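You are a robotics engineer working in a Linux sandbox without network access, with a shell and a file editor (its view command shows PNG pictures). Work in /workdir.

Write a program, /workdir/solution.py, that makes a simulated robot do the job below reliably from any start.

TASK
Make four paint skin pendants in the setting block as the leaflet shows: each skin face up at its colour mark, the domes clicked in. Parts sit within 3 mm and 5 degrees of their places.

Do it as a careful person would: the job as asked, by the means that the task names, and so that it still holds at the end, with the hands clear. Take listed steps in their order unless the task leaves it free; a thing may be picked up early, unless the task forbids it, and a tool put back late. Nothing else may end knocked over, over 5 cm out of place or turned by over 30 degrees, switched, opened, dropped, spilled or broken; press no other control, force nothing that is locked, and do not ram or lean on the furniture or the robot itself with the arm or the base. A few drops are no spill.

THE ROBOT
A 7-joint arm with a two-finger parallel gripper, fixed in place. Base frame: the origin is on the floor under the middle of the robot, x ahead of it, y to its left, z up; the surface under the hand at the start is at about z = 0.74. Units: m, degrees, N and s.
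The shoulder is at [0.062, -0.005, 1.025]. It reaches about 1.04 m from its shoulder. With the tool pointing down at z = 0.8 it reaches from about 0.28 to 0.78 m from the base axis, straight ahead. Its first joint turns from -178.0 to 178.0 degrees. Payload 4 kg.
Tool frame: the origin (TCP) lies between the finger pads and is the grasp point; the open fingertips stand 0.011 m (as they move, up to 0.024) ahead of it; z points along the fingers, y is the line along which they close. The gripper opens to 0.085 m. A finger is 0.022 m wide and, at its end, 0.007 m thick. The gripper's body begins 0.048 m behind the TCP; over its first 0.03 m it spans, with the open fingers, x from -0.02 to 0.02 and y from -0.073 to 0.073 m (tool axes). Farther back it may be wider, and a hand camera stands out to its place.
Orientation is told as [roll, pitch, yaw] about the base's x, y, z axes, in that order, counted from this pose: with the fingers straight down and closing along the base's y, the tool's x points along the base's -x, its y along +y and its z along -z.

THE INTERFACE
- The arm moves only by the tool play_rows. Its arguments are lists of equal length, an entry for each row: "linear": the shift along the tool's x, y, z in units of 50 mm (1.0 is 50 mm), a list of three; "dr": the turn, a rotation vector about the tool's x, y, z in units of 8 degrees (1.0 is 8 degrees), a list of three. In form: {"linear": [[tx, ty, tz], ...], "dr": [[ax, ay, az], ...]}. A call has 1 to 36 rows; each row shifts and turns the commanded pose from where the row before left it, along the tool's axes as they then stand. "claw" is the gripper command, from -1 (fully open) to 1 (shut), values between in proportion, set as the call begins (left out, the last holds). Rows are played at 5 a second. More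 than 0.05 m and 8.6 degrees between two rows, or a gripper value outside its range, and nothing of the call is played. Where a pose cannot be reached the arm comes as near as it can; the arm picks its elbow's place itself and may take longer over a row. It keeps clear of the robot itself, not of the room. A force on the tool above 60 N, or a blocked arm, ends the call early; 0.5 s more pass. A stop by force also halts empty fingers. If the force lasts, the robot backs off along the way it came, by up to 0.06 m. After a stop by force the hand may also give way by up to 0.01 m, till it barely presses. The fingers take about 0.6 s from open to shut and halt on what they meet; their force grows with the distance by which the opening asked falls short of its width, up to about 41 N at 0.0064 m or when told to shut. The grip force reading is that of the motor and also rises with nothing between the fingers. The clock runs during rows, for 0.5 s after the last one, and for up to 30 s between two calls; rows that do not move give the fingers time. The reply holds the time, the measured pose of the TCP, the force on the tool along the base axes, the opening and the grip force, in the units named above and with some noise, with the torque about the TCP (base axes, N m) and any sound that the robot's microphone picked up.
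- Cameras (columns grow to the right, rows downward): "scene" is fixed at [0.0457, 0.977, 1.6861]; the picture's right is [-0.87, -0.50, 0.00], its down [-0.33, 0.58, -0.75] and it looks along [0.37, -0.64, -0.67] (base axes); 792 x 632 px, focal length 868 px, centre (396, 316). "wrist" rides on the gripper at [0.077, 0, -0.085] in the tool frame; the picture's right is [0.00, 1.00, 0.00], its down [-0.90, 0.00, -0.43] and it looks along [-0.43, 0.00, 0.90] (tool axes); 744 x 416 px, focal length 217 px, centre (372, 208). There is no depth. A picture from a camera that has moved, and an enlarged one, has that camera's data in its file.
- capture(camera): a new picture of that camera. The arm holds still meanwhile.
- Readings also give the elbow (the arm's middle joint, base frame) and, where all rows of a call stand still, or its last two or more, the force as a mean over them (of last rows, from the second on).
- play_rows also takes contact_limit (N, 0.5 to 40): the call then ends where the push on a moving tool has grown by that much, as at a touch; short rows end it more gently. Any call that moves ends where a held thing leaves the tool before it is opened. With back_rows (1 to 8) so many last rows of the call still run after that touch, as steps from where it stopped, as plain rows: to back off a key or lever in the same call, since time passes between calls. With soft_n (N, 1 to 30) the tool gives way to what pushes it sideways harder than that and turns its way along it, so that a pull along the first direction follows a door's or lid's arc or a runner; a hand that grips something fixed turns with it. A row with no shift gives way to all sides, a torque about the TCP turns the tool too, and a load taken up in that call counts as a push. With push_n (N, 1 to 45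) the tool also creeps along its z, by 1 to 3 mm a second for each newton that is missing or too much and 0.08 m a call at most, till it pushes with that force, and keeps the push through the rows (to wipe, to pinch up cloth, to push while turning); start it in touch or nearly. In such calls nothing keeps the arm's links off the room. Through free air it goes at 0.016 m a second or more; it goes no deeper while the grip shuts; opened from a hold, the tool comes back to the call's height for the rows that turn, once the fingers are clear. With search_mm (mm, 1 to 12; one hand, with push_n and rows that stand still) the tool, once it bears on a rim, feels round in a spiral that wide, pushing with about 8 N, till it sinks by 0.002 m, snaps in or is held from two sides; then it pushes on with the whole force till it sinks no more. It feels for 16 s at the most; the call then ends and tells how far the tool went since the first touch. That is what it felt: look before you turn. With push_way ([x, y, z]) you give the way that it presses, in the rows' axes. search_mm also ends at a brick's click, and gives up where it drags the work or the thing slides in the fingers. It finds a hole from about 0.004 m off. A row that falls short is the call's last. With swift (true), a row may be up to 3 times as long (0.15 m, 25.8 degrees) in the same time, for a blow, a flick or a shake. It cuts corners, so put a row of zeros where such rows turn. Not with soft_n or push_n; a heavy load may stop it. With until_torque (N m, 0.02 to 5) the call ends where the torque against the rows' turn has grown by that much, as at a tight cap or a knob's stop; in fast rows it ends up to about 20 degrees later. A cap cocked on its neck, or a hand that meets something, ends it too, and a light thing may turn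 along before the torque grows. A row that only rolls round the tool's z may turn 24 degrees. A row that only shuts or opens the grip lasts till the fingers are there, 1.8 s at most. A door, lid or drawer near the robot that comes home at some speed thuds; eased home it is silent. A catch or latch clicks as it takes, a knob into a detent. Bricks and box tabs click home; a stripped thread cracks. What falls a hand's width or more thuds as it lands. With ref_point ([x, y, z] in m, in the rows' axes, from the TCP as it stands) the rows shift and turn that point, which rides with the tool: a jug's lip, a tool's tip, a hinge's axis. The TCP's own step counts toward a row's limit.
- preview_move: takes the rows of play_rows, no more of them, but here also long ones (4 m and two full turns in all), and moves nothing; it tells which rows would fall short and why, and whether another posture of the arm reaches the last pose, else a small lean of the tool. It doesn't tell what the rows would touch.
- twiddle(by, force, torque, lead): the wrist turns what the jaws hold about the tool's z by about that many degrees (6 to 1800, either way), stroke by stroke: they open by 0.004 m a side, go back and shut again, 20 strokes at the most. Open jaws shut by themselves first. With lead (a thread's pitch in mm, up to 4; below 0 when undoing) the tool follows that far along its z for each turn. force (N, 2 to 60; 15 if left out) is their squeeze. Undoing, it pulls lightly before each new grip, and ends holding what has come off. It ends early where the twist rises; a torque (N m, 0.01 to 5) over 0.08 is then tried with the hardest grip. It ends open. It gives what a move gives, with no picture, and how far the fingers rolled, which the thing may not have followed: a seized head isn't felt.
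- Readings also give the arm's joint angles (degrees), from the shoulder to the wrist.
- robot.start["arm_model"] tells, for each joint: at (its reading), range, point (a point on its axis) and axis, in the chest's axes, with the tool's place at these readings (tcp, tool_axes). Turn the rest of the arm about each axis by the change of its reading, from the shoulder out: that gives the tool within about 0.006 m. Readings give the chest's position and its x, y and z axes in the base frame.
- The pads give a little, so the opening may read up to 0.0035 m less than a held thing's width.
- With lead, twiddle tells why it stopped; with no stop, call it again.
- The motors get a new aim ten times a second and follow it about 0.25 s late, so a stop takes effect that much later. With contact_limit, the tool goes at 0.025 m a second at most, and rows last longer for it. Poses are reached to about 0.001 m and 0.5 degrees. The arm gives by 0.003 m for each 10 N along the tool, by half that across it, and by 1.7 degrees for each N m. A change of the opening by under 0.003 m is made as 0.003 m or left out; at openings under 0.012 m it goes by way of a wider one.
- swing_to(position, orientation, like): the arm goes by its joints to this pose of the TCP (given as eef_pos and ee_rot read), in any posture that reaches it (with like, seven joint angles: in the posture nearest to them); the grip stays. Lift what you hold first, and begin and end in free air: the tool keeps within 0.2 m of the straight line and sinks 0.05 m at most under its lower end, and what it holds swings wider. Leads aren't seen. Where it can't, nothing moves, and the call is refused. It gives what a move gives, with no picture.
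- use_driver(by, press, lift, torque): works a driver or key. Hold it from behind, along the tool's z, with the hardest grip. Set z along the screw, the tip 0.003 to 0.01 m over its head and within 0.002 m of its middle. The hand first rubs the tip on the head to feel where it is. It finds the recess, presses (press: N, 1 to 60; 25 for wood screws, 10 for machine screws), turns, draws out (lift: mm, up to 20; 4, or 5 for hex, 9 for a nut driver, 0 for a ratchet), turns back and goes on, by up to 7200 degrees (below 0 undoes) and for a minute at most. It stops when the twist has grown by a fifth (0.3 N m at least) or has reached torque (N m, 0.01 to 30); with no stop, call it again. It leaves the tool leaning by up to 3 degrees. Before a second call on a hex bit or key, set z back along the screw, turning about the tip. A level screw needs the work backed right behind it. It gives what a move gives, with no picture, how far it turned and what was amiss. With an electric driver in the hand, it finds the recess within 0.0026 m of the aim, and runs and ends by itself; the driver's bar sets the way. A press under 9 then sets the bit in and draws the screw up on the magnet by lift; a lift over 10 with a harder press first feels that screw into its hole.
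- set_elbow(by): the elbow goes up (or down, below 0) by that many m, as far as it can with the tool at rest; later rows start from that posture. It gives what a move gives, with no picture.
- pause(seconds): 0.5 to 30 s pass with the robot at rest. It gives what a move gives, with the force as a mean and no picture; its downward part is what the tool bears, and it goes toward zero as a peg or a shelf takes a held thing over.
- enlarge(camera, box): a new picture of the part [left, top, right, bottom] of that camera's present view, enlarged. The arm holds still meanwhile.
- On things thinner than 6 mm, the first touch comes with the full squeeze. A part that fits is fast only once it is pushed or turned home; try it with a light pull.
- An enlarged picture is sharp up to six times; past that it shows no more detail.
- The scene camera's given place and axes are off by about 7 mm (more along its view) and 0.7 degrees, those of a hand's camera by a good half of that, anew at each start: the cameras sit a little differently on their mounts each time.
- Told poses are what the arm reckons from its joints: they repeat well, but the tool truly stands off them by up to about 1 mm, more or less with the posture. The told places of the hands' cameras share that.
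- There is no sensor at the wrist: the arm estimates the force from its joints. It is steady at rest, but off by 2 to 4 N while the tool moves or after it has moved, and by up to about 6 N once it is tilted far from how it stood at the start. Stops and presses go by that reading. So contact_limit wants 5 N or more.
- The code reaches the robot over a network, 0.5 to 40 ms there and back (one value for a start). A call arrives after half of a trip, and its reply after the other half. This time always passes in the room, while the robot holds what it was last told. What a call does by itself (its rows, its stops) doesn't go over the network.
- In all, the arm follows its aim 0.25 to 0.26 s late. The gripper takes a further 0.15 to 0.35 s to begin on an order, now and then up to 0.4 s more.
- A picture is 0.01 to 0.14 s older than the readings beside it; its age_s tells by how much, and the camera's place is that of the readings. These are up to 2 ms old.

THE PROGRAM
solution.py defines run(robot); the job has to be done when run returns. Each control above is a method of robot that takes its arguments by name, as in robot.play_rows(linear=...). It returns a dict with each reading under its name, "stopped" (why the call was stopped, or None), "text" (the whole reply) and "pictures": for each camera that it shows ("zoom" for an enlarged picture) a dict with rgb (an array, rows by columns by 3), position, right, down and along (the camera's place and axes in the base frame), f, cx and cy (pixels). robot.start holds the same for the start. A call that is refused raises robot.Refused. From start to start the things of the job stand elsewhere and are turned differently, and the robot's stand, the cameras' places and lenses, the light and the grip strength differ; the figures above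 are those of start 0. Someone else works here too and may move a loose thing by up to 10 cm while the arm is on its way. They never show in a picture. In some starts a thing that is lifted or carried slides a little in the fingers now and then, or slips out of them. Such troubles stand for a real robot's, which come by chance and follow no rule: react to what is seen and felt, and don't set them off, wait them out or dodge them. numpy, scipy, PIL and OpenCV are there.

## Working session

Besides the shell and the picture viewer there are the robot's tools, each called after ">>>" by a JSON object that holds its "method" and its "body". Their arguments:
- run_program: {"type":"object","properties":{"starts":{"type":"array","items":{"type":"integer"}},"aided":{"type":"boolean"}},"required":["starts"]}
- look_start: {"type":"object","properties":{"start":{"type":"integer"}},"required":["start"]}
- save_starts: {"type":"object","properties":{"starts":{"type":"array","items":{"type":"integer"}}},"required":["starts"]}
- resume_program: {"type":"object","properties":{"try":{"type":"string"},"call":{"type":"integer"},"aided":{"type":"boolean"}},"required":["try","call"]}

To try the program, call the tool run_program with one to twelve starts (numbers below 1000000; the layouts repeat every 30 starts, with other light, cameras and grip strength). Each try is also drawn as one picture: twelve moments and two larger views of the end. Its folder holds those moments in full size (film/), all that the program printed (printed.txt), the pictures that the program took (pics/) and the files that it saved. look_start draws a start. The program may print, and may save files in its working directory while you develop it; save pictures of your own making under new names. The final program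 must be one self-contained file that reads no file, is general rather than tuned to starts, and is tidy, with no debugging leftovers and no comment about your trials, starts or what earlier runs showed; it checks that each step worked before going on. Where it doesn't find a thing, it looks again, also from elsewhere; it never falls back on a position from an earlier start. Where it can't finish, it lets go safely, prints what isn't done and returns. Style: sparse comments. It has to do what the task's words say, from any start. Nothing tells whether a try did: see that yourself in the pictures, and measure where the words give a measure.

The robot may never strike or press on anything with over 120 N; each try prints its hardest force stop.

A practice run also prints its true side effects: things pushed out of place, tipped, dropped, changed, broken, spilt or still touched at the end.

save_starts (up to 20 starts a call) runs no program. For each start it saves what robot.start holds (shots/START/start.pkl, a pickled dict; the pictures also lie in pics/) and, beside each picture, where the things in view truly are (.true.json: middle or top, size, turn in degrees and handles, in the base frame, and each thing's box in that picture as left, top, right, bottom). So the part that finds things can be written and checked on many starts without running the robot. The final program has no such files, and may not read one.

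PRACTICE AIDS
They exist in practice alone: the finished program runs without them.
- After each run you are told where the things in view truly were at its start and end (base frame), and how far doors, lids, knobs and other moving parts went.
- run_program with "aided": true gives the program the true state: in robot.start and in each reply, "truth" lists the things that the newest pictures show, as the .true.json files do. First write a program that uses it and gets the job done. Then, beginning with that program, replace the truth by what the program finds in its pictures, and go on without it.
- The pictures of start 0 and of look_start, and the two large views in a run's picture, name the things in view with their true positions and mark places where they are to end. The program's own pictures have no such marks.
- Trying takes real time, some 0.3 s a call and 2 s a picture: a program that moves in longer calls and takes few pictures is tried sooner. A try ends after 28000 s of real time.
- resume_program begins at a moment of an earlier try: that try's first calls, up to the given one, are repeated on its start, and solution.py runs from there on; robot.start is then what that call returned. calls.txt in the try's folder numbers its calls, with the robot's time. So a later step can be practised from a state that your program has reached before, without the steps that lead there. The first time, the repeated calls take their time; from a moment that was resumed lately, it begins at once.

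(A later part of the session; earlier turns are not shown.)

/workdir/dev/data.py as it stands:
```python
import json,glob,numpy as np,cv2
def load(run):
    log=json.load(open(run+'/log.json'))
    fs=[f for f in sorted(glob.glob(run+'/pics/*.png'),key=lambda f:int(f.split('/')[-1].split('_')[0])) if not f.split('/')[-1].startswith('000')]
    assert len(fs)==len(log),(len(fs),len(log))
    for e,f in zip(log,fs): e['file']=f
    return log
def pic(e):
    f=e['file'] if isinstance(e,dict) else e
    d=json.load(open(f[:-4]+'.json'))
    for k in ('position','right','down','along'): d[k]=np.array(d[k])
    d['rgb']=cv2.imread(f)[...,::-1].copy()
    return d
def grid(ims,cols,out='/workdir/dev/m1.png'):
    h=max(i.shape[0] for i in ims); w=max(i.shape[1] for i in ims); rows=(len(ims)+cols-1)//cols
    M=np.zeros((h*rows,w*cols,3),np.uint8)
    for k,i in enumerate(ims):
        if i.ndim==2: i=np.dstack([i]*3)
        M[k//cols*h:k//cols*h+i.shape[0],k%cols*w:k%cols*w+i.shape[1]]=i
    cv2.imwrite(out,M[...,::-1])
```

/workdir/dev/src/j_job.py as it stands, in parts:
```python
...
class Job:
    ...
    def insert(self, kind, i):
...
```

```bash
        self.unsearched = np.zeros((0, 3))

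    def nest(self, i):
        return self.block.centre + turn_z(self.block.yaw) @ (NEST_X[i], NEST_Y, 0)

    def loop_way(self):
        return towards(self.block.yaw + 90)

    def block_pose(self):
        return np.r_[self.block.centre, self.block.yaw]

    def set_block(self, pose):
        self.block = Slab(pose[:3], pose[3], BLOCK_SIZE)

    def block_view(self, pose):
        """A picture of the whole block from above."""
        outward = towards(self.arm.bearing(pose[:3]))
        self.eyes.stand(at_height(pose[:3] + 0.01 * outward, BLOCK_Z + 0.21))
        frame = [ring_round(pose[:3] + turn_z(pose[3]) @ (x, -5 * MM, 0), 45 * MM) for x in NEST_X[[0, 3]]]
        return self.eyes.look(np.vstack(frame))

    def find_block(self):
        first = self.arm.bearing(self.arm.pos if self.block is None else self.block.centre)
        for turned, radius in ((0, 0.58), (-25, 0.58), (25, 0.58), (0, 0.48), (-55, 0.55), (55, 0.55), (0, 0.66),
                               (-90, 0.55), (90, 0.55)):
            view = self.eyes.overhead(np.clip(first + turned, -150, 150), radius)
            for pose in Overview([view], at_height(view.eye, BLOCK_Z)).block_guesses():
                view = self.block_view(pose)
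                pose = min(Overview([view], pose[:3]).block_guesses() + [pose], key=lambda p: p is pose)
                pose, share = fit_edges([view], block_outline, pose, [4 * MM] * 3 + [2], (20, 14, 9, 5, 3, 2))
                if share > 0.45:
                    return self.set_block(pose)
        raise Trouble("the setting block is not to be seen")

    def calibrate(self):
        """Learns how the camera sits on its mount, and the marks' colours."""
        for turned in (0, -20, 20):
            fingers = self.eyes.finger_views(self.arm.bearing(self.block.centre) + turned)
            view = self.block_view(self.block_pose())
            mount, pose, share = fit_mount(fingers, view, self.block_pose())
            if share > 0.35 and abs(pose[2] - BLOCK_Z) < 3 * MM:
                self.eyes.mount = mount
                self.set_block(pose)
                marks = [self.nest(i) + (MARK_Y - NEST_Y) * self.loop_way() for i in range(4)]
                self.hues = np.array([face_colour(view, mark, UP, 5 * MM) for mark in marks])
                return
            self.find_block()
        raise Trouble("the camera cannot be squared with the fingers")

    def survey(self):
        bearing = self.arm.bearing(self.block.centre)
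        views = [self.eyes.overhead(bearing + turned, radius) for turned, radius in ((-25, 0.58), (0, 0.58), (22, 0.66))]
        self.map = Overview(views, at_height(self.block.centre, BOARD_Z - 2 * MM))
        self.boards = self.map.boards(self.block)
        self.overhangs = self.map.overhang(self.boards + [self.block])
        for board in self.boards:
            self.search_round([board.centre])
            self.unsearched = self.unsearched[board.outside(self.unsearched) < 20 * MM]
            while len(self.unsearched):
                self.search_on()
        self.search_round([self.block.centre] + [board.centre for board in self.boards])

    def overhang(self, points):
        return self.map.read(self.overhangs, points)

    def places(self):
        """A grid over the free top within reach."""
        points = self.map.points[::8, ::8].reshape(-1, 3)
        reach = np.linalg.norm((points - self.arm.shoulder)[:, :2], axis=1)
        return points[(self.overhang(points) < 15 * MM) & (reach > 0.3) & (reach < 0.92)]

    def search_round(self, way):
        """Starts a new search that spreads out from these points."""
        points = self.places()
        distance = np.min([np.linalg.norm((points - p)[:, :2], axis=1) for p in way], axis=0)
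        self.unsearched = points[np.argsort(distance)][:np.count_nonzero(distance < 0.45)]

    def search_on(self):
        """Takes a picture of the next patch and notes the round things in it."""
        first = self.unsearched[0]
        patch = self.unsearched[np.linalg.norm(self.unsearched - first, axis=1) < 0.07]
        middle = at_height(patch.mean(0), TABLE_Z + 16 * MM)
        eye = self.arm.pos + self.arm.rot @ CAMERA_AT
        self.arm.set_opening(FULL_OPEN) if self.arm.opening < FULL_OPEN else None
        self.eyes.stand(at_height(middle - 0.02 * towards(self.arm.bearing(middle)), TABLE_Z + 0.27))
        view = self.eyes.look(ring_round(middle, 0.07))
        uv = view.project(self.unsearched[:, None] + ring_round(np.zeros(3), 27 * MM))
        shown = (view.inside(uv) & view.clear_of_hand(uv)).all(1)
        shown[0] |= not shown.any() or apart(middle, first) < 10 * MM
        self.unsearched = self.unsearched[~shown]
        for _, spot in round_things(view, middle, 560):
            known = self.spots + [part.base for part in self.parts] + [self.nest(i) for i in range(4)]
            if all(apart(spot, p) > 14 * MM for p in known) and self.overhang(spot[None])[0] < 15 * MM:
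                self.spots.append(spot)

    def examine(self, spot):
        """Identifies what lies at the spot and puts it on record."""
        if self.arm.opening < FULL_OPEN:
            self.arm.set_opening(FULL_OPEN)
        part = self.eyes.identify(spot)
        if part:
            self.parts = [other for other in self.parts if apart(other.base, part.base) > 10 * MM] + [part]
            rests = [z for z in (TABLE_Z, BOARD_Z, BLOCK_Z) if abs(z - part.base[2]) < 2.2 * MM]
            if rests and tilt_of(part.axis) < 2.5:
                part.base, part.axis = at_height(part.base, rests[0]), UP
            elif part.kind is SKIN and tilt_of(part.axis) < 2.5:
                self.posts.append(part.base)
        return part

    def mark_of(self, colour):
        """The number of the mark that has this colour, or None."""
        off = np.abs(np.angle(self.hues * np.conj(colour), deg=True))
        return int(off.argmin()) if abs(colour) > 0.12 and off.min() < 35 else None

    def find(self, kind, i):
        """A loose part of this kind for nest i."""
        while True:
            for part in sorted(self.parts, key=lambda part: apart(part.base, self.nest(i))):
                if part.kind is kind and (kind is not SKIN or self.mark_of(part.colour) == i):
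                    return part
            if self.spots:
                self.spots.sort(key=lambda spot: -apart(spot, self.arm.pos))
                self.examine(self.spots.pop())
            elif len(self.unsearched):
                self.search_on()
            else:
                raise Trouble(f"no {kind.name} is to be found")

    def forget(self, part):
        self.parts = [other for other in self.parts if other is not part]

    def heights(self, points, without=None):
        """The height of whatever lies under each point."""
        height = np.full(points.shape[:-1], TABLE_Z)
        for slab in self.boards + [self.block]:
            height = np.where(slab.outside(points) < 4 * MM, np.maximum(height, slab.centre[2]), height)
        rounds = [(part.base, part.kind.radius + 3 * MM, part.top()) for part in self.parts if part is not without]
        rounds += [(part.base + LOOP_AT * part.pointer, 7 * MM, (part.base + LOOP_AT * part.pointer)[2] + 2.5 * MM)
                   for part in self.parts if part.kind is TRAY and part.pointer is not None]
        rounds += [(spot, 24 * MM, TABLE_Z + 25 * MM) for spot in self.spots]
        rounds += [(post, 11 * MM, post[2]) for post in self.posts]
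        for centre, radius, top in rounds:
            near = np.linalg.norm((points - centre)[..., :2], axis=-1) < radius
            height = np.where(near, np.maximum(height, top), height)
        return height

    def free_place(self):
        """The nearest level place with room for the fingers, if possible on a board."""
        points = self.places()
        reach = np.linalg.norm((points - self.arm.shoulder)[:, :2], axis=1)
        points = points[(reach > 0.42) & (reach < 0.66) & (self.block.outside(points) > 45 * MM)]
        height = self.heights(points)
        inner = self.heights(points[:, None] + ring_round(np.zeros(3), 30 * MM))
        outer = self.heights(points[:, None] + np.vstack([ring_round(np.zeros(3), r * MM) for r in (15, 40)]))
        level = (np.ptp(inner, axis=1) < MM) & (np.abs(outer.max(1) - inner[:, 0]) < MM) & (height < BOARD_Z + MM)
        cost = np.linalg.norm((points - self.arm.pos)[:, :2], axis=1) + 0.25 * (height < BOARD_Z - MM) + 10 * ~level
        return at_height(points[cost.argmin()], height[cost.argmin()])
E
cat > src/i_hand.py <<'E'


GRIP_HEIGHT = {TRAY: 4.2 * MM, SKIN: -0.7 * MM, DOME: 3.3 * MM}
HIGHEST_GRIP = {TRAY: 6.2 * MM, SKIN: 0.8 * MM, DOME: 5.2 * MM}
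FINGER_ROOM = 11 * MM
SQUEEZE = 3.5 * MM
HAND_CORNERS = np.array([(100, 25, -75), (100, -25, -75), (20, 73, -48), (20, -73, -48), (-20, 73, -48),
                         (-20, -73, -48), (-45, 0, -130), (-45, 0, -310), (45, 0, -310), (0, 45, -310),
                         (0, -45, -310)]) * MM


def finger_points(opening):
    """Points on the fingers' ends and outer sides, in the tool frame."""
    return np.array([(x * MM, side * (opening / 2 + out * MM), tip_ahead(opening) - back * MM)
                     for x in np.linspace(-11, 11, 5) for side in (-1, 1)
                     for out, back in ((0, 0), (7.5, 0), (11, 10), (16, 22))])


class Hand:
    """Picks parts up and sets them down. The held part is kept in the tool frame."""

    def __init__(self, bench):
        self.bench, self.eyes, self.arm = bench, bench.eyes, bench.arm
        self.held = None
        self.chance = np.random.default_rng(0)

    def crowding(self, p, rot):
        """A cost for the hand's coming near the leaflet, which leans away from the work."""
        corners = p + HAND_CORNERS @ rot.T
        room = np.maximum(0.45 * (corners[:, 2] - TABLE_Z) - 20 * MM, 0)
        return max((self.bench.overhang(corners) - room).max(), 0) / (4 * MM)

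    def plan_grip(self, part, nest, pointer, whim):
        """The best tool pose across the part. A slanted grip costs a second one, from a level place."""
        arm, kind = self.arm, part.kind
        upright, width = turn(lean_of(part.axis)), 2 * kind.radius
        fingers = np.vstack([finger_points(width + FINGER_ROOM), finger_points(width)])
        options = []
        for way in np.arange(0, 360, 7.5):
            across, fancy = upright @ towards(way), whim * self.chance.random()
            for slant in (0, -8, 8, -16, 16, -24, 24, -32, 32, -40, 40):
                along = turn(across * np.radians(slant)) @ -part.axis
                rot = np.c_[np.cross(across, along), across, along]
                lean = tilt_of(-along)
                cost = fancy + (lean / 20) ** 2 + abs(arm.spin_of(part.base, rot)) / 300 + (slant != 0) * 3 + abs(slant) / 30
                if pointer is not None and part.pointer is not None and not slant:
                    placing = self.levelling(part, heading(pointer)) @ rot
                    cost += 6 * (not arm.reaches(nest + 0.03 * UP, placing))
                    if kind is TRAY:
                        cost += 2 * (part.pointer @ across) ** 2 + 0.7 * (part.pointer @ rot[:, 0] < 0)
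                if lean < 38:
                    options.append((cost, slant, rot))
        best = (np.inf, None)
        for cost, slant, rot in sorted(options, key=lambda option: option[0]):
            if cost >= best[0]:
                break
            for shift in (0, -5 * MM, 5 * MM):
                p = part.base + GRIP_HEIGHT[kind] * part.axis + shift * rot[:, 0] - tip_ahead(width) * rot[:, 2]
                if not (arm.reaches(p, rot) and arm.reaches(p - 0.03 * rot[:, 2], rot)):
                    continue
                points = p + fingers @ rot.T
                gap = 0.1 * MM if kind is SKIN else 0.8 * MM
                rise = max((self.bench.heights(points, part) + gap - points[:, 2]).max() / part.axis[2], 0)
                excess = max(GRIP_HEIGHT[kind] + rise - HIGHEST_GRIP[kind], 0)
                total = cost + (rise + 5 * excess + 0.1 * abs(shift)) / MM + self.crowding(p, rot)
                if total < best[0]:
                    best = (total, (p + (rise - excess) * part.axis, rot))
        if best[1] is None:
            raise Trouble(f"a {kind.name} lies out of reach")
        return best[1]

    @staticmethod
    def levelling(part, pointing):
        """The turn that lays the part level with its pointer at this heading."""
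        level = turn(-lean_of(part.axis))
        return turn_z(pointing - heading(level @ part.pointer)) @ level

    def holds(self):
        return self.held is not None and self.arm.gap > 2 * self.held.kind.radius - SQUEEZE / 2 - 0.4 * MM

    def in_world(self):
        return self.held.moved(self.arm.rot, self.arm.pos)

    def note_held(self, part):
        self.held = part.moved(self.arm.rot.T, -self.arm.rot.T @ self.arm.pos)

    def pick(self, part, nest, pointer, whim):
        arm, bench, kind = self.arm, self.bench, part.kind
        p, rot = self.plan_grip(part, nest, pointer, whim)
        arm.set_opening(2 * kind.radius + FINGER_ROOM)
        if not arm.travel(p - 0.028 * rot[:, 2], rot):
            raise Trouble(f"the hand cannot get over a {kind.name}")
        bench.forget(part)
        seen = self.eyes.find_again(part, 5 * MM)
        if seen is None:
            self.lose([part.base], f"a {kind.name} is no longer where it was")
        p = p + (seen.base - part.base) * (1, 1, 0)
        arm.move(p - 12 * MM * rot[:, 2])
        if arm.feel(p - arm.aim + (kind is SKIN and part.base[2] < bench.heights(part.base) + MM and False) * MM * rot[:, 2], step=2 * MM):
            arm.move(arm.pos - 0.8 * MM * rot[:, 2])
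        blocked = (p - arm.pos) @ rot[:, 2] > 4 * MM
        if not blocked:
            arm.set_opening(2 * kind.radius - SQUEEZE)
            self.note_held(seen)
            self.held.base[1] = 0
        if blocked or not self.holds():
            self.let_go(2 * kind.radius + FINGER_ROOM)
            self.lose([part.base], f"the fingers missed a {kind.name}")
        self.carry([(arm.aim - 8 * MM * rot[:, 2], rot), (at_height(arm.aim - 8 * MM * rot[:, 2], TRAVEL_Z), rot)], 0.015)

    def lose(self, way, why):
        self.held = None
        self.bench.spots.append(way[-1])
        self.bench.search_round(way)
        raise Trouble(why)

    def carry(self, poses, step=0.03):
        start = self.arm.pos
        for _ in range(2):
            arrived = self.arm.follow(poses, step)
            if not self.holds():
                self.lose([start, self.arm.pos], f"a {self.held.kind.name} slipped from the fingers")
            if arrived:
                return
            poses = poses[-1:]
        raise Trouble("the hand cannot get there")

    def check_held(self):
        """Measures how the part sits between the fingers."""
        self.arm.rest()
        part = self.in_world()
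        seen = self.holds() and (self.eyes.find_again(part, 3 * MM, (-MM, 0, MM), (0, 5))
                                 or self.eyes.find_again(part, 12 * MM, np.arange(-8, 9, 2) * MM, range(0, 37, 6)))
        if not self.holds():
            self.lose([self.arm.pos], f"a {part.kind.name} slipped from the fingers")
        if not seen:
            raise Trouble(f"a {part.kind.name} cannot be made out in the fingers")
        self.note_held(seen)

    def pose_for(self, place, pointer=None):
        """The tool pose that has the held part level at the place."""
        arm, part = self.arm, self.in_world()
        if pointer is not None and part.pointer is not None:
            rots = [self.levelling(part, heading(pointer)) @ arm.rot]
        else:
            level = turn(-lean_of(part.axis)) @ arm.rot
            rots = [turn_z(angle) @ level for angle in np.arange(-180, 180, 15.0)]

        def cost(rot):
            p = place - rot @ self.held.base
            turning = abs(arm.spin_of(p, rot) - arm.spin_of(arm.pos, arm.rot))
            return 100 * (not arm.reaches(at_height(p, TRAVEL_Z), rot)) + self.crowding(p, rot) + turning / 60

        rot = min(rots, key=cost)
        return place - rot @ self.held.base, rot

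    def let_go(self, opening):
        arm = self.arm
        arm.set_opening(opening)
        self.held = None
        arm.move(arm.aim - 15 * MM * arm.aim_rot[:, 2], step=0.008)
        arm.move(at_height(arm.aim, TRAVEL_Z))

    def set_aside(self):
        """Lays the held part down on a free, level place."""
        arm, place = self.arm, self.bench.free_place()
        p, rot = self.pose_for(place)
        if arm.aim[2] < TRAVEL_Z - MM:
            self.carry([(at_height(arm.aim, TRAVEL_Z), arm.aim_rot)])
        self.carry([(at_height(p, TRAVEL_Z), rot)] * 2 + [(p + 15 * MM * UP, rot)])
        arm.feel(-22 * MM * UP, step=1.5 * MM)
        self.let_go(2 * self.held.kind.radius + FINGER_ROOM)
        self.bench.spots.append(place)
E
cat > src/j_job.py <<'E'


STEPS = ("tray", "skin", "dome", "click", "final check")
SEAT = {TRAY: 0.0, SKIN: 3.2 * MM, DOME: 6.0 * MM}
TRIES = 8


class Job:
    def __init__(self, robot):
        self.arm = Arm(robot)
        self.eyes = Eyes(self.arm)
        self.bench = Bench(self.eyes)
        self.hand = Hand(self.bench)
        self.stage = [0] * 4
        self.failures = np.zeros((4, len(STEPS)), int)

    def see_block(self, i):
        """Measures the block near nest i from where the hand stands; tells whether it is there."""
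        bench, held = self.bench, self.hand.held and self.hand.in_world()
        view = self.eyes.look(ring_round(bench.nest(i) - 8 * MM * bench.loop_way(), 50 * MM))

        def outline(pose, view):
            uv, normal, sign, weight = block_outline(pose, view, [k for k in range(4) if not self.stage[k]])
            if held:
                rim = view.project(ring_round(held.base, held.kind.radius + 9 * MM)).astype(np.float32)
                hull = cv2.convexHull(rim)
                weight = weight * [cv2.pointPolygonTest(hull, tuple(p), False) < 0 for p in uv]
            return uv, normal, sign, weight

        pose, share = fit_edges([view], outline, bench.block_pose(), [2 * MM, 2 * MM, MM, 1], (16, 10, 6, 4, 2, 2))
        if share > 0.6:
            bench.set_block(pose)
        return share > 0.6

    def face_nest(self, i, pose_at):
        """Stands the hand beside nest i, so that the camera has it in full view."""
        for _ in range(3):
            p, rot = pose_at(self.bench.nest(i))
            p = at_height(p - 0.04 * unit(at_height(rot[:, 0], 0)), TRAVEL_Z)
            if self.hand.held:
                self.hand.carry([(p, rot)])
            else:
                self.arm.travel(p, rot)
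            if self.see_block(i):
                return
            self.bench.find_block()
        raise Trouble("the block cannot be measured")

    def see_tray(self, i):
        nominal = Part(TRAY, self.bench.nest(i), UP)
        return self.eyes.find_again(nominal, 5 * MM, (-MM, 0, 1.5 * MM, 3 * MM), (0, 5, 10))

    def tray_fault(self, i, tray):
        if tray is None:
            return "is not in its nest"
        if apart(tray.base, self.bench.nest(i)) > 1.6 * MM or tilt_of(tray.axis) > 2.8 or tray.base[2] > self.bench.block.centre[2] + 1.7 * MM:
            return "rides on the ring"
        if tray.pointer is None or abs(wrap(heading(tray.pointer) - heading(self.bench.loop_way()))) > 3:
            return "is turned"
        return None

    def fetch(self, kind, i):
        """Gets a part for nest i squarely into the hand."""
        bench, hand = self.bench, self.hand
        for _ in range(4):
            part = bench.find(kind, i)
            pointer = bench.loop_way() if kind is TRAY else None
            hand.pick(part, bench.nest(i), pointer, self.failures[i, self.stage[i]])
            hand.check_held()
            p, rot = hand.pose_for(bench.nest(i), pointer)
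            if tilt_of(-rot[:, 2]) < 6 and abs(self.arm.spin_of(p, rot)) < MAX_SPIN + 8 and (pointer is None or hand.held.pointer is not None):
                return
            hand.set_aside()
            bench.examine(bench.spots.pop())
        raise Trouble(f"no square grip on a {kind.name}")

    def insert(self, kind, i):
        arm, bench, hand = self.arm, self.bench, self.hand
        self.fetch(kind, i)

        def pointer():
            return bench.loop_way() if kind is TRAY else None

        self.face_nest(i, lambda nest: hand.pose_for(nest, pointer()))
        seat = bench.nest(i)
        if kind is not TRAY:
            tray = self.see_tray(i)
            if tray is None:
                self.stage[i] = 0
                raise Trouble("a tray has left its nest")
            seat = tray.base
        clear = RING_HEIGHT if kind is TRAY else TRAY.wall + 2 * MM
        hand.check_held()
        p, rot = hand.pose_for(seat + (clear + 3.5 * MM) * UP, pointer())
        hand.carry([(p + 10 * MM * UP, rot)])
        hand.check_held()
        p, rot = hand.pose_for(seat + (clear + 2.5 * MM) * UP, pointer())
        arm.line_up(p, rot)
        arm.feel(-14 * MM * UP)
        hand.let_go(2 * kind.radius + 7 * MM)

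    def review(self, i):
        """With an empty hand, a fresh look at nest i. Gives its tray."""
        rot = self.arm.aim_rot
        if tilt_of(-rot[:, 2]) > 6 or apart(self.arm.pos, self.bench.nest(i)) > 0.02:
            rot = self.arm.attitude(self.bench.nest(i), 0)
        self.face_nest(i, lambda nest: (nest, rot))
        return self.see_tray(i)

    def set_tray(self, i):
        self.insert(TRAY, i)
        fault = self.tray_fault(i, self.review(i))
        if fault:
            self.hand.lose([self.bench.nest(i)], f"the tray {fault}")

    def set_skin(self, i):
        self.insert(SKIN, i)
        tray = self.review(i)
        view = self.eyes.look(ring_round(self.bench.nest(i), 25 * MM))
        if self.bench.mark_of(face_colour(view, self.bench.nest(i) + 5 * MM * UP, UP)) != i:
            self.hand.lose([self.bench.nest(i)], "the skin is not in its tray")
        self.eyes.find_again(Part(SKIN, tray.base + SEAT[SKIN] * UP, UP), 5 * MM, np.arange(-1, 8, 2) * MM, (0, 5, 10, 15), view)

    def set_dome(self, i):
        self.insert(DOME, i)
        tray = self.review(i)
        self.eyes.find_again(Part(DOME, tray.base + SEAT[DOME] * UP, UP), 5 * MM, np.arange(-1, 5) * MM, (0, 5, 10, 15))

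    def click(self, i):
        arm = self.arm
        tray = self.review(i)
        arm.set_opening(0)
        top = tray.base + (SEAT[DOME] + 12.8 * MM + tip_ahead(0)) * UP
        arm.travel(top + 6 * MM * UP, arm.aim_rot)
        arm.feel(-10 * MM * UP)
        clicked = False
        for _ in range(14):
            arm.move(arm.aim - 2 * MM * UP)
            clicked = "heard" in arm.text
            if clicked or arm.force[2] > 35:
                break
        arm.move(at_height(arm.aim, top[2] + 5 * MM), step=0.005)
        arm.move(at_height(arm.aim, TRAVEL_Z))
        if not clicked:
            raise Trouble("the dome did not click")

    def final_check(self, i):
        fault = self.tray_fault(i, self.review(i))
        if fault:
            raise Trouble(f"the pendant {fault}")

    def work(self):
        self.bench.find_block()
        self.bench.calibrate()
        self.bench.survey()
        actions = (self.set_tray, self.set_skin, self.set_dome, self.click, self.final_check)
        while True:
            open_nests = [i for i in range(4) if self.stage[i] < len(STEPS) and self.failures[i, self.stage[i]] < TRIES]
            if not open_nests:
                return
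            i = min(open_nests, key=lambda i: self.stage[i] - (self.stage[i] == 3))
            stage = self.stage[i]
            try:
                actions[stage](i)
                self.stage[i] += 1
            except Trouble as trouble:
                print(f"pendant {i + 1}, {STEPS[stage]}: {trouble}")
                self.failures[i, stage] += 1
                if self.hand.held:
                    self.hand.set_aside()


def run(robot):
    job = Job(robot)
    try:
        job.work()
    except Trouble as trouble:
        print(trouble)
    job.arm.move(at_height(job.arm.aim, TABLE_Z + 0.15))
    for i, stage in enumerate(job.stage):
        if stage < len(STEPS):
            print(f"Not done: pendant {i + 1} lacks", ", ".join(STEPS[stage:]))
E
cat > trace.py <<'E'


# ---- development tracing
import time as _time, functools as _ft
np.set_printoptions(precision=1, suppress=True, linewidth=200)
_S = dict(t=0.0, n=0, truth=None, pic=0)
def _d(p):
    if p is None: return 'None'
    return '%s %s tilt %.1f sc %.2f sh %.2f %s' % (p.kind.name, p.base * 1e3, tilt_of(p.axis), p.score, p.share,
        ('ptr %.1f' % heading(p.pointer)) if p.pointer is not None else ('hue %.0f %.2f' % (np.angle(p.colour, deg=True), abs(p.colour)) if p.kind is SKIN else ''))
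def _log(*a): print('%6.1f #%d' % (_S['t'], _S['n']), *a)
def _wrap(cls, name, after):
    f = getattr(cls, name)
    @_ft.wraps(f)
    def g(self, *a, **k):
        r = f(self, *a, **k); m = after(self, r, *a, **k)
        if m is not None: _log(name, m)
        return r
    setattr(cls, name, g)
class _Robot:
    def __init__(s, r): s.r = r; s.start = r.start; s.Refused = r.Refused
    def __getattr__(s, n):
        f = getattr(s.r, n)
        def g(**k):
            o = f(**k); _S['n'] += 1; _S['t'] = o.get('clock', _S['t'])
            if o.get('truth'): _S['truth'] = o['truth']
            t = o['text']
            if o.get('stopped') or 'heard' in t or 'out of reach' in t:
                _log('   !', (o.get('stopped') or '')[:130], [l[:110] for l in t.split('\n') if 'heard' in l or 'out of reach' in l], np.array(o['eef_pos']) * 1e3, o['contact_force'], o['finger_gap'])
            return o
        return g
_wrap(Eyes, 'identify', lambda s, r, spot: '%s -> %s' % (spot[:2] * 1e3, _d(r)))
_wrap(Eyes, 'find_again', lambda s, r, part, *a, **k: '%s  d %s' % (_d(r), '' if r is None else (r.base - part.base) * 1e3))
_wrap(Bench, 'find_block', lambda s, r: s.block_pose() * (1e3, 1e3, 1e3, 1))
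_wrap(Bench, 'calibrate', lambda s, r: '%s %s %s hues %s' % (s.eyes.mount[:3] * 1e3, np.degrees(s.eyes.mount[3:]), s.block_pose() * (1e3, 1e3, 1e3, 1), np.angle(s.hues, deg=True)))
def _survey(s, r):
    im = s.map.rgb.copy(); im[s.overhangs > 0] = im[s.overhangs > 0] * .6 + (100, 0, 0)
    for b in s.boards: im[np.abs(b.outside(s.map.points)) < .0012] = (0, 255, 0)
    for p in s.spots: im[np.abs(np.linalg.norm((s.map.points - p)[..., :2], axis=2) - .024) < .001] = (255, 255, 0)
    cv2.imwrite('map.png', im[..., ::-1])
    return '%d spots, boards %s' % (len(s.spots), [(b.size * 1e3).round().tolist() for b in s.boards])
_wrap(Bench, 'survey', _survey)
_wrap(Hand, 'plan_grip', lambda s, r, part, *a: '%s lean %.0f slant %.0f spin %.0f h %.1f' % (part.kind.name, tilt_of(-r[1][:, 2]), np.degrees(np.arccos(min(1, -r[1][:, 2] @ part.axis))), s.arm.spin_of(*r), 1e3 * (r[0] + tip_ahead(2 * part.kind.radius) * r[1][:, 2] - part.base) @ part.axis))
_wrap(Hand, 'check_held', lambda s, r: 'base %s axis %s gap %.1f' % (s.held.base * 1e3, np.degrees(s.held.axis[:2]), s.arm.gap * 1e3))
_wrap(Hand, 'set_aside', lambda s, r, *a: s.bench.spots[-1] * 1e3)
_wrap(Arm, 'line_up', lambda s, r, p, rot: (s.pos - p) * 1e3)
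_wrap(Job, 'see_block', lambda s, r, i, *a: '%s nest %d %s yaw %.1f' % (r, i, s.bench.nest(i) * 1e3, s.bench.block.yaw))
for _n in ('set_tray', 'set_skin', 'set_dome', 'click', 'final_check'):
    _wrap(Job, _n, lambda s, r, i: '=========== done %d' % i)
_run = run
def run(robot):
    t = _time.time(); _run(_Robot(robot)); _log('end, real %.0f s' % (_time.time() - t))
E
cat > build.sh <<'E'
#!/bin/sh
cd /workdir/dev; cat src/*.py $@ > /workdir/solution.py; python -m pyflakes /workdir/solution.py 2>/dev/null; python -c "import ast;ast.parse(open('/workdir/solution.py').read())"; wc -l /workdir/solution.py
E
chmod +x build.sh; ./build.sh trace.py
```

```text
1356 /workdir/solution.py
```

>>> {"method": "run_program", "body": {"starts": [0]}}

```text
start 0: the program ran to its end; ended at 1574 s after 1497 calls; force stops 0; side effects: none; picture: runs/012_start0/film.png
truly, at the start (base frame, m): setting block middle [0.618, 0.243, 0.753], turned -179.0 degrees; pendant tray middle [0.531, 0.358, 0.752], turned -64.0 degrees; pink paint skin disc middle [0.626, 0.014, 0.76], turned -87.0 degrees; pendant tray middle [0.672, 0.351, 0.754], turned 156.0 degrees; blue paint skin disc middle [0.564, -0.051, 0.76], turned -87.0 degrees; pendant tray middle [0.658, 0.441, 0.754], turned -149.0 degrees; orange paint skin disc middle [0.629, -0.048, 0.76], turned -87.0 degrees; pendant tray middle [0.614, 0.533, 0.751], turned -108.0 degrees; green paint skin disc middle [0.561, 0.011, 0.76], turned -87.0 degrees; clear dome middle [0.567, -0.114, 0.755], turned -87.0 degrees; clear dome middle [0.593, -0.209, 0.753], turned 169.0 degrees; clear dome middle [0.632, -0.111, 0.755], turned -87.0 degrees; clear dome middle [0.682, -0.127, 0.753], turned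 104.0 degrees; paint skin board middle [0.6, -0.078, 0.749], turned -87.0 degrees
truly, at the end (base frame, m): setting block middle [0.618, 0.243, 0.753], turned -178.0 degrees; pendant tray middle [0.648, 0.232, 0.769], turned -179.0 degrees; pink paint skin disc middle [0.626, 0.014, 0.76], turned -87.0 degrees; pendant tray middle [0.59, 0.23, 0.769], turned -179.0 degrees; pendant tray middle [0.443, 0.233, 0.745], turned 179.0 degrees; orange paint skin disc middle [0.591, 0.234, 0.768], turned -58.0 degrees; pendant tray middle [0.442, 0.232, 0.754], turned 172.0 degrees; green paint skin disc middle [0.573, 0.366, 0.75], turned -42.0 degrees; clear dome middle [0.59, 0.235, 0.776], turned -59.0 degrees; clear dome middle [0.593, -0.209, 0.753], turned 169.0 degrees; clear dome middle [0.648, 0.236, 0.776], turned -56.0 degrees; clear dome middle [0.682, -0.127, 0.753], turned 104.0 degrees; pendant tray board middle [0.608, 0.429, 0.744], turned -89.0 degrees; paint skin board middle [0.6, -0.078, 0.749], turned -87.0 degrees; pendant leaflet middle [0.887, 0.139, 0.873], turned -93.0 degrees
.7 234.  805.5] [-5.4, -0.2, 19.2] 0.0
1525.0 #1441 click =========== done 1
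1525.0 #1441 plan_grip dome lean 0 slant 0 spin -3 h 3.3
1530.1 #1445 find_again dome [ 565.9 -114.8  748.7] tilt 0.1 sc 0.77 sh 0.98   d [ 0.3 -0.   0. ]
1536.4 #1451 find_again dome [ 566.5 -115.   797.9] tilt 0.3 sc 0.67 sh 0.80   d [ 0. -0.  0.]
1536.4 #1451 check_held base [ 2.7  0.  26.3] axis [ 0.3 -0.1] gap 30.4
1540.7 #1454 see_block True nest 2 [588.7 232.8 763.8] yaw -178.6
1540.7 #1455 find_again tray [588.5 233.1 763.5] tilt 1.0 sc 0.73 sh 0.82 ptr -89.3  d [-0.3  0.3 -0.4]
1540.7 #1456 find_again dome [548.7 223.3 796.3] tilt 4.5 sc 0.56 sh 0.76   d [-0.6  0.  -2. ]
1540.7 #1456 check_held base [ 2.1 -0.2 28.3] axis [-3.6  2.4] gap 30.4
1543.0 #1459 find_again dome [587.7 233.7 788.4] tilt 5.1 sc 0.66 sh 0.73   d [0.6 0.1 1.8]
1543.0 #1459 check_held base [ 2.6 -0.  26.5] axis [-7.  -1.5] gap 30.4
1546.6 #1463 line_up [-0.3 -0.2 -0.4]
1549.1 #1464    ! stopped in row 10: the force on the tool changed by as much as was asked; the commanded pose now lies on the row's line, as far al [] [589.3 232.5 798.2] [-0.6, 0.4, 1.7] 0.0304
1554.2 #1470 see_block True nest 2 [588.7 232.8 763.6] yaw -178.6
1554.2 #1471 find_again tray [588.3 232.9 763.9] tilt 5.1 sc 0.73 sh 0.72 ptr -86.8  d [-0.4  0.2  0.3]
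1554.2 #1472 find_again dome [590.1 234.2 774.5] tilt 11.9 sc 0.78 sh 0.86   d [1.7 1.3 4.6]
1554.2 #1472 set_dome =========== done 2
1556.3 #1475 see_block True nest 2 [588.8 232.7 763.7] yaw -178.6
1556.3 #1476 find_again tray [588.3 232.9 764. ] tilt 5.8 sc 0.72 sh 0.72 ptr -86.6  d [-0.5  0.1  0.3]
1561.4 #1479    ! stopped in row 10: the force on the tool changed by as much as was asked; the commanded pose now lies on the row's line, as far al [] [588.4 233.  807.1] [-0.9, 0.2, 2.8] 0.0
1566.4 #1486    !  ['heard: snap'] [589.1 233.4 805.6] [-5.4, -2.1, 21.5] 0.0
1568.5 #1488 click =========== done 2
1570.2 #1491 see_block True nest 1 [646.4 234.2 763.6] yaw -178.5
1570.2 #1492 find_again tray [647.5 234.3 763.6] tilt 1.4 sc 0.78 sh 0.79 ptr -89.1  d [ 1.1  0.1 -0. ]
1570.2 #1492 final_check =========== done 1
1572.5 #1495 see_block True nest 2 [588.9 232.9 763.9] yaw -178.6
1572.5 #1496 find_again tray [589.9 233.5 763.7] tilt 1.7 sc 0.79 sh 0.79 ptr -89.8  d [ 1.   0.6 -0.2]
1572.5 #1496 final_check =========== done 2
Not done: pendant 1 lacks tray, skin, dome, click, final check
Not done: pendant 4 lacks tray, skin, dome, click, final check
1573.7 #1497 end, real 654 s
```

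```bash
cd /workdir; wc -l dev/src/*; sed 's/the force on the tool changed by as much as was asked.*far al/touch/' runs/012_start0/printed.txt | head -120 | cut -c1-170
```

```text
   81 dev/src/a_head.py
  114 dev/src/b_arm.py
  113 dev/src/c_view.py
  117 dev/src/d_models.py
  181 dev/src/e_parts.py
   99 dev/src/f_table.py
   77 dev/src/g_eyes.py
  167 dev/src/h_bench.py
  173 dev/src/i_hand.py
  182 dev/src/j_job.py
 1304 total
  17.0 #12 find_block [ 616.8  238.9  767.5 -178.7]
  25.9 #22 calibrate [ 0.4 -2.3  3.4] [0.1 0.2 0.1] [ 616.7  240.5  764.3 -178.6] hues [ -34.6 -149.8   23.2  134.1]
[ WARN:0@34.525] global loadsave.cpp:1063 imwrite_ Unsupported depth image for selected encoder is fallbacked to CV_8U.
  86.6 #82 survey 12 spots, boards [[142.0, 192.0], [150.0, 252.0]]
  95.6 #91 identify [ 565.2 -114.5] -> dome [ 565.5 -114.8  748.4] tilt 1.0 sc 0.71 sh 0.91 
 104.8 #100 identify [ 590.2 -204.5] -> dome [ 591.2 -206.7  746.9] tilt 30.8 sc 0.51 sh 0.86 
 113.7 #109 identify [ 630.2 -112. ] -> dome [ 630.4 -112.1  748.5] tilt 1.1 sc 0.71 sh 0.91 
 122.8 #118 identify [562.2 -51. ] -> skin [563.  -51.8 758.5] tilt 0.7 sc 0.47 sh 0.98 hue -148 0.47
 132.2 #127 identify [559.2  11. ] -> skin [560.3   9.8 758.4] tilt 0.8 sc 0.45 sh 0.94 hue 130 0.38
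 141.6 #136 identify [628.2 -48. ] -> skin [627.8 -49.2 758.5] tilt 0.8 sc 0.47 sh 0.97 hue 25 0.64
 150.2 #145 identify [ 677.5 -126.8] -> dome [ 677.6 -127.8  746.7] tilt 29.9 sc 0.55 sh 0.93 
 159.0 #154 identify [625.7  14.5] -> skin [625.4  12.6 758.4] tilt 0.7 sc 0.48 sh 0.95 hue -27 0.44
 170.2 #163 identify [526.3 354.6] -> tray [528.7 354.3 745.5] tilt 20.8 sc 0.65 sh 0.76 ptr 28.7
 170.2 #163 plan_grip tray lean 21 slant 0 spin -8 h 4.2
 176.4 #167 find_again tray [529.8 354.4 745.6] tilt 20.8 sc 0.72 sh 0.66 ptr 28.6  d [1.1 0.1 0.1]
 183.1 #173 find_again None  d 
 183.1 #174 find_again None  d 
pendant 1, tray: a tray cannot be made out in the fingers
 189.0 #176    ! stopped in row 15: touch [] [576.1 363.  775.7] [-0.1, 1.0, 2.3] 0.0357
 191.8 #179 set_aside [573.7 363.5 748.7]
 199.4 #189 identify [573.7 363.5] -> tray [575.4 362.6 748.7] tilt 0.4 sc 0.77 sh 0.89 ptr 28.3
 199.4 #189 plan_grip tray lean 0 slant 0 spin -6 h 4.2
 204.4 #193 find_again tray [575.3 362.7 748.8] tilt 0.3 sc 0.75 sh 0.83 ptr 28.1  d [-0.1  0.1  0.1]
 210.9 #199 find_again tray [576.4 363.8 798.2] tilt 0.5 sc 0.67 sh 0.63 ptr 28.2  d [1.2 0.7 0.8]
 210.9 #199 check_held base [ 1.8 -0.  26.4] axis [ 0.3 -0.2] gap 35.7
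 215.7 #202 see_block True nest 0 [704.3 236.1 763.8] yaw -178.6
 215.7 #203 find_again tray [700.6 276.7 797. ] tilt 1.5 sc 0.72 sh 0.71 ptr -88.9  d [-0.1  1.  -1. ]
 215.7 #203 check_held base [ 0.8 -0.  27.5] axis [ 0.9 -1.3] gap 35.7
 217.9 #206 find_again tray [703.9 236.2 780.2] tilt 0.4 sc 0.69 sh 0.72 ptr -88.3  d [ 0.  -0.3  0.4]
 217.9 #206 check_held base [ 1.2 -0.1 27.1] axis [ 0.5 -1.2] gap 35.7
 225.0 #214 line_up [-0.4  0.4  0. ]
 228.0 #215    ! stopped in row 12: touch [] [704.3 238.4 790.9] [-0.4, -1.0, 1.3] 0.0357
 232.8 #221 see_block True nest 0 [704.2 236.2 764. ] yaw -178.7
 232.8 #222 find_again None  d 
pendant 1, tray: the tray is not in its nest
 243.4 #232 identify [704.2 236.2] -> tray [703.5 236.2 763.2] tilt 0.8 sc 0.76 sh 0.83 ptr -88.7
 243.4 #232 plan_grip tray lean 0 slant 0 spin -118 h 4.2
 250.5 #236 find_again tray [703.8 236.7 763.9] tilt 0.2 sc 0.80 sh 0.88 ptr -88.5  d [ 0.3  0.5 -0.1]
 256.3 #242 find_again tray [703.4 237.2 796.7] tilt 0.6 sc 0.67 sh 0.77 ptr -88.2  d [ 0.   0.1 -0.3]
 256.3 #242 check_held base [-0.6 -0.  27.4] axis [ 0.3 -0.5] gap 35.3
 258.4 #245 see_block True nest 0 [704.1 236.2 764. ] yaw -178.6
 258.4 #246 find_again tray [709.  275.5 797.2] tilt 0.4 sc 0.64 sh 0.70 ptr -88.7  d [-0.   0.  -0.1]
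 258.4 #246 check_held base [-0.7  0.  27.5] axis [ 0.3 -0.6] gap 35.3
 260.7 #249 find_again tray [703.5 235.5 779.9] tilt 0.2 sc 0.63 sh 0.67 ptr -88.8  d [0. 0. 0.]
 260.7 #249 check_held base [-0.7  0.  27.5] axis [ 0.3 -0.4] gap 35.3
 262.6 #251 line_up [-0.2 -0.3 -0.7]
 265.7 #252    ! stopped in row 13: touch [] [703.3 235.3 790.7] [0.8, 1.1, 1.9] 0.0353
 270.4 #258 see_block True nest 0 [704.2 236.2 763.9] yaw -178.6
 270.4 #259 find_again None  d 
pendant 1, tray: the tray is not in its nest
 281.5 #269 identify [704.2 236.2] -> tray [703.3 234.9 763.2] tilt 0.7 sc 0.75 sh 0.84 ptr -88.6
 281.5 #269 plan_grip tray lean 0 slant 0 spin 84 h 4.2
 288.1 #273 find_again None  d 
pendant 1, tray: a tray is no longer where it was
 298.3 #283 identify [703.3 234.9] -> tray [703.1 234.8 763.4] tilt 0.9 sc 0.75 sh 0.83 ptr -88.7
 298.3 #283 plan_grip tray lean 0 slant 0 spin -125 h 4.2
 305.4 #287 find_again tray [703.4 235.5 763.9] tilt 0.3 sc 0.79 sh 0.90 ptr -88.6  d [ 0.3  0.8 -0.1]
 311.2 #293 find_again tray [703.  235.7 797.4] tilt 0.8 sc 0.74 sh 0.73 ptr -88.2  d [-0.  -0.1  0.4]
 311.2 #293 check_held base [ 0.4 -0.  28.2] axis [0.6 0.7] gap 34.4
 313.4 #296 see_block True nest 0 [704.3 236.6 763.8] yaw -178.6
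 313.4 #297 find_again tray [714.5 275.4 797.3] tilt 0.6 sc 0.71 sh 0.72 ptr -88.2  d [ 0.   0.2 -0.3]
 313.4 #297 check_held base [ 0.2  0.  28.5] axis [1.  0.6] gap 34.4
 315.6 #300 find_again tray [704.1 237.1 780.9] tilt 0.4 sc 0.71 sh 0.64 ptr -88.8  d [ 0.  0. -0.]
 315.6 #300 check_held base [ 0.2  0.  28.5] axis [1.1 0.8] gap 34.4
 322.8 #308 line_up [-0.1  0.6  1. ]
 325.8 #309    ! stopped in row 13: touch [] [704.8 237.8 792.3] [-1.3, 0.4, 2.0] 0.0344
 330.6 #315 see_block True nest 0 [704.3 236.1 764. ] yaw -178.6
 330.6 #316 find_again None  d 
pendant 1, tray: the tray is not in its nest
 341.4 #326 identify [704.3 236.1] -> tray [703.9 236.8 763.3] tilt 0.4 sc 0.76 sh 0.85 ptr -88.9
 341.4 #326 plan_grip tray lean 0 slant 0 spin -73 h 4.2
 346.9 #330 find_again tray [704.1 237.2 763.9] tilt 0.2 sc 0.80 sh 0.94 ptr -89.0  d [ 0.2  0.4 -0.1]
 352.8 #336 find_again tray [704.2 237.2 797.5] tilt 1.0 sc 0.77 sh 0.78 ptr -89.4  d [ 0.  -0.1  0. ]
 352.8 #336 check_held base [ 0.1  0.1 26.8] axis [0.8 0.7] gap 35.3
 354.9 #339 see_block True nest 0 [704.3 236.  763.9] yaw -178.6
 354.9 #340 find_again tray [679.4 267.2 797.7] tilt 0.2 sc 0.74 sh 0.79 ptr -88.7  d [ 0.1 -0.   0.1]
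 354.9 #340 check_held base [ 0.2  0.  26.7] axis [0.7 0.9] gap 35.3
 357.3 #343 find_again tray [704.2 235.1 779.3] tilt 0.1 sc 0.75 sh 0.77 ptr -88.3  d [-0. -0. -0.]
 357.3 #343 check_held base [ 0.2  0.1 26.7] axis [0.7 0.7] gap 35.3
 364.4 #351 line_up [-0.5  0.  -0.7]
 367.4 #352    ! stopped in row 12: touch [] [704.  236.6 790.9] [-1.5, 2.0, 0.5] 0.0353
 372.6 #358 see_block True nest 0 [704.4 236.  764. ] yaw -178.6
 372.6 #359 find_again None  d 
pendant 1, tray: the tray is not in its nest
 383.5 #369 identify [704.4 236. ] -> tray [703.8 235.7 763.3] tilt 0.7 sc 0.75 sh 0.82 ptr -88.7
 383.5 #369 plan_grip tray lean 0 slant 0 spin -88 h 4.2
 389.7 #373 find_again tray [703.9 236.3 763.9] tilt 0.2 sc 0.85 sh 1.00 ptr -89.0  d [ 0.2  0.6 -0.1]
 395.8 #379 find_again tray [704.1 236.2 796.7] tilt 0.5 sc 0.77 sh 0.89 ptr -88.9  d [-0.   0.1 -0.4]
 395.8 #379 check_held base [-0.  -0.  27.2] axis [ 0.2 -0.3] gap 35.3
 397.8 #382 see_block True nest 0 [704.3 236.5 764. ] yaw -178.6
 397.8 #383 find_again tray [688.8 272.5 797.3] tilt 1.0 sc 0.76 sh 0.75 ptr -88.9  d [ 0.2 -0.3  0.3]
 397.8 #383 check_held base [ 0.3 -0.1 26.9] axis [ 1.2 -1. ] gap 35.3
 400.1 #386 find_again tray [704.2 236.5 779.1] tilt 1.3 sc 0.77 sh 0.78 ptr -88.7  d [-0.1 -0.   0. ]
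 400.1 #386 check_held base [ 0.3  0.  26.9] axis [1.1 0.3] gap 35.3
 402.2 #388 line_up [-0.  0. -1.]
 405.0 #389    ! stopped in row 12: touch [] [704.  237.5 790.9] [-1.0, 0.0, 0.8] 0.0353
 409.7 #395 see_block True nest 0 [704.4 236.  764. ] yaw -178.7
 409.7 #396 find_again None  d 
pendant 1, tray: the tray is not in its nest
 420.1 #406 identify [704.4 236. ] -> tray [703.8 236.3 763.3] tilt 0.6 sc 0.75 sh 0.85 ptr -88.0
 420.1 #406 plan_grip tray lean 0 slant 0 spin -73 h 4.2
 426.0 #410 find_again tray [704.2 236.7 763.9] tilt 0.1 sc 0.79 sh 0.92 ptr -88.0  d [ 0.4  0.4 -0.1]
 431.9 #416 find_again tray [704.4 237.2 797.6] tilt 0.8 sc 0.76 sh 0.76 ptr -88.2  d [-0.  -0.   0.1]
 431.9 #416 check_held base [-0.1  0.1 26.6] axis [0.7 0.6] gap 35.3
 434.1 #419 see_block True nest 0 [704.3 236.2 763.7] yaw -178.7
 434.1 #420 find_again tray [680.4 268.2 797.1] tilt 0.2 sc 0.74 sh 0.77 ptr -89.1  d [-0.   0.1 -0.1]
 434.1 #420 check_held base [-0.2 -0.  26.6] axis [0.9 0.8] gap 35.3
 436.5 #423 find_again tray [704.4 236.5 778.8] tilt 0.3 sc 0.74 sh 0.75 ptr -88.4  d [-0.1  0.1 -0.2]
 436.5 #423 check_held base [-0.3  0.1 26.8] axis [1.1 0.6] gap 35.3
 443.8 #431 line_up [-0.3 -0.6 -1. ]
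 446.4 #432    ! stopped in row 11: touch [] [704.1 235.9 790.4] [0.0, 1.2, 1.5] 0.0353
 451.1 #438 see_block True nest 0 [704.2 236.2 764.1] yaw -178.7
 451.1 #439 find_again None  d 
pendant 1, tray: the tray is not in its nest
 460.8 #449 identify [704.2 236.2] -> tray [703.6 235.1 763.2] tilt 0.6 sc 0.75 sh 0.83 ptr -88.1
 460.8 #449 plan_grip tray lean 0 slant 0 spin -103 h 4.2
 467.7 #453 find_again tray [703.8 235.6 763.9] tilt 0.2 sc 0.84 sh 1.00 ptr -88.3  d [ 0.2  0.5 -0.1]
 473.7 #459 find_again tray [703.9 235.  797.8] tilt 1.7 sc 0.73 sh 0.73 ptr -88.6  d [ 0.1 -0.1  0.2]
 473.7 #459 check_held base [ 0.7 -0.1 26.3] axis [ 0.7 -1.6] gap 35.3
 476.2 #462 see_block True nest 1 [646.2 234.8 763.7] yaw -178.7
```

View /workdir/runs/012_start0/map.png

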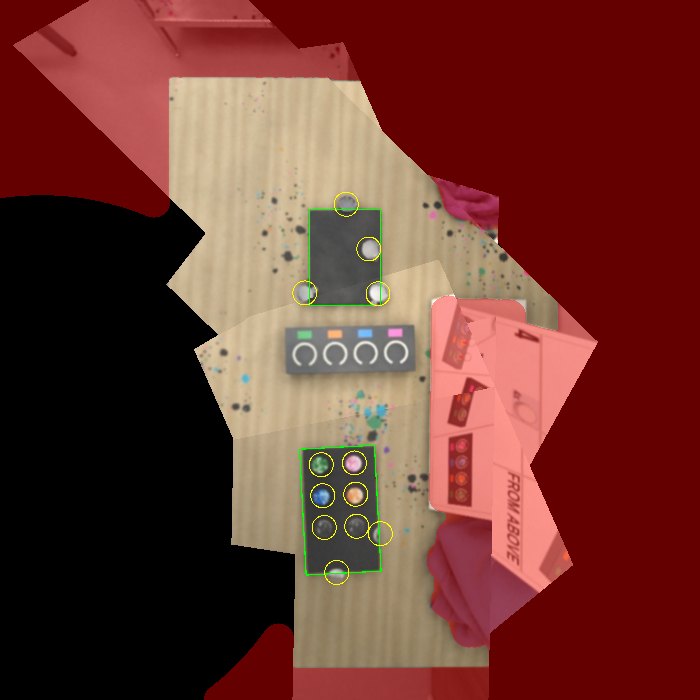

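```bash
cd /workdir; head -3 runs/012_start0/calls.txt | cut -c1-300; ls runs/012_start0/pics | sed -n '1,12p' | tr '\n' ' '; python - <<'E'
import sys; sys.path.insert(0,'dev')
from data import *
ims=[cv2.resize(pic('runs/012_start0/pics/%03d_zoom.png'%n)['rgb'],None,fx=.6,fy=.6,interpolation=cv2.INTER_AREA) for n in (173,174,202,206,221,222,273,316,1455,1456,1459,1472)]
grid(ims,3)
E
```

```text
1 5.3 s play_rows
2 6.4 s pause
3 6.4 s capture
000_scene.json 000_scene.png 000_wrist.json 000_wrist.png 004_wrist.json 004_wrist.png 007_wrist.json 007_wrist.png 011_wrist.json 011_wrist.png 014_zoom.json 014_zoom.png Traceback (most recent call last):
  File "<stdin>", line 3, in <module>
  File "/workdir/dev/data.py", line 10, in pic
    d=json.load(open(f[:-4]+'.json'))
                ~~~~^^^^^^^^^^^^^^^^
FileNotFoundError: [Errno 2] No such file or directory: 'runs/012_start0/pics/173_zoom.json'
```

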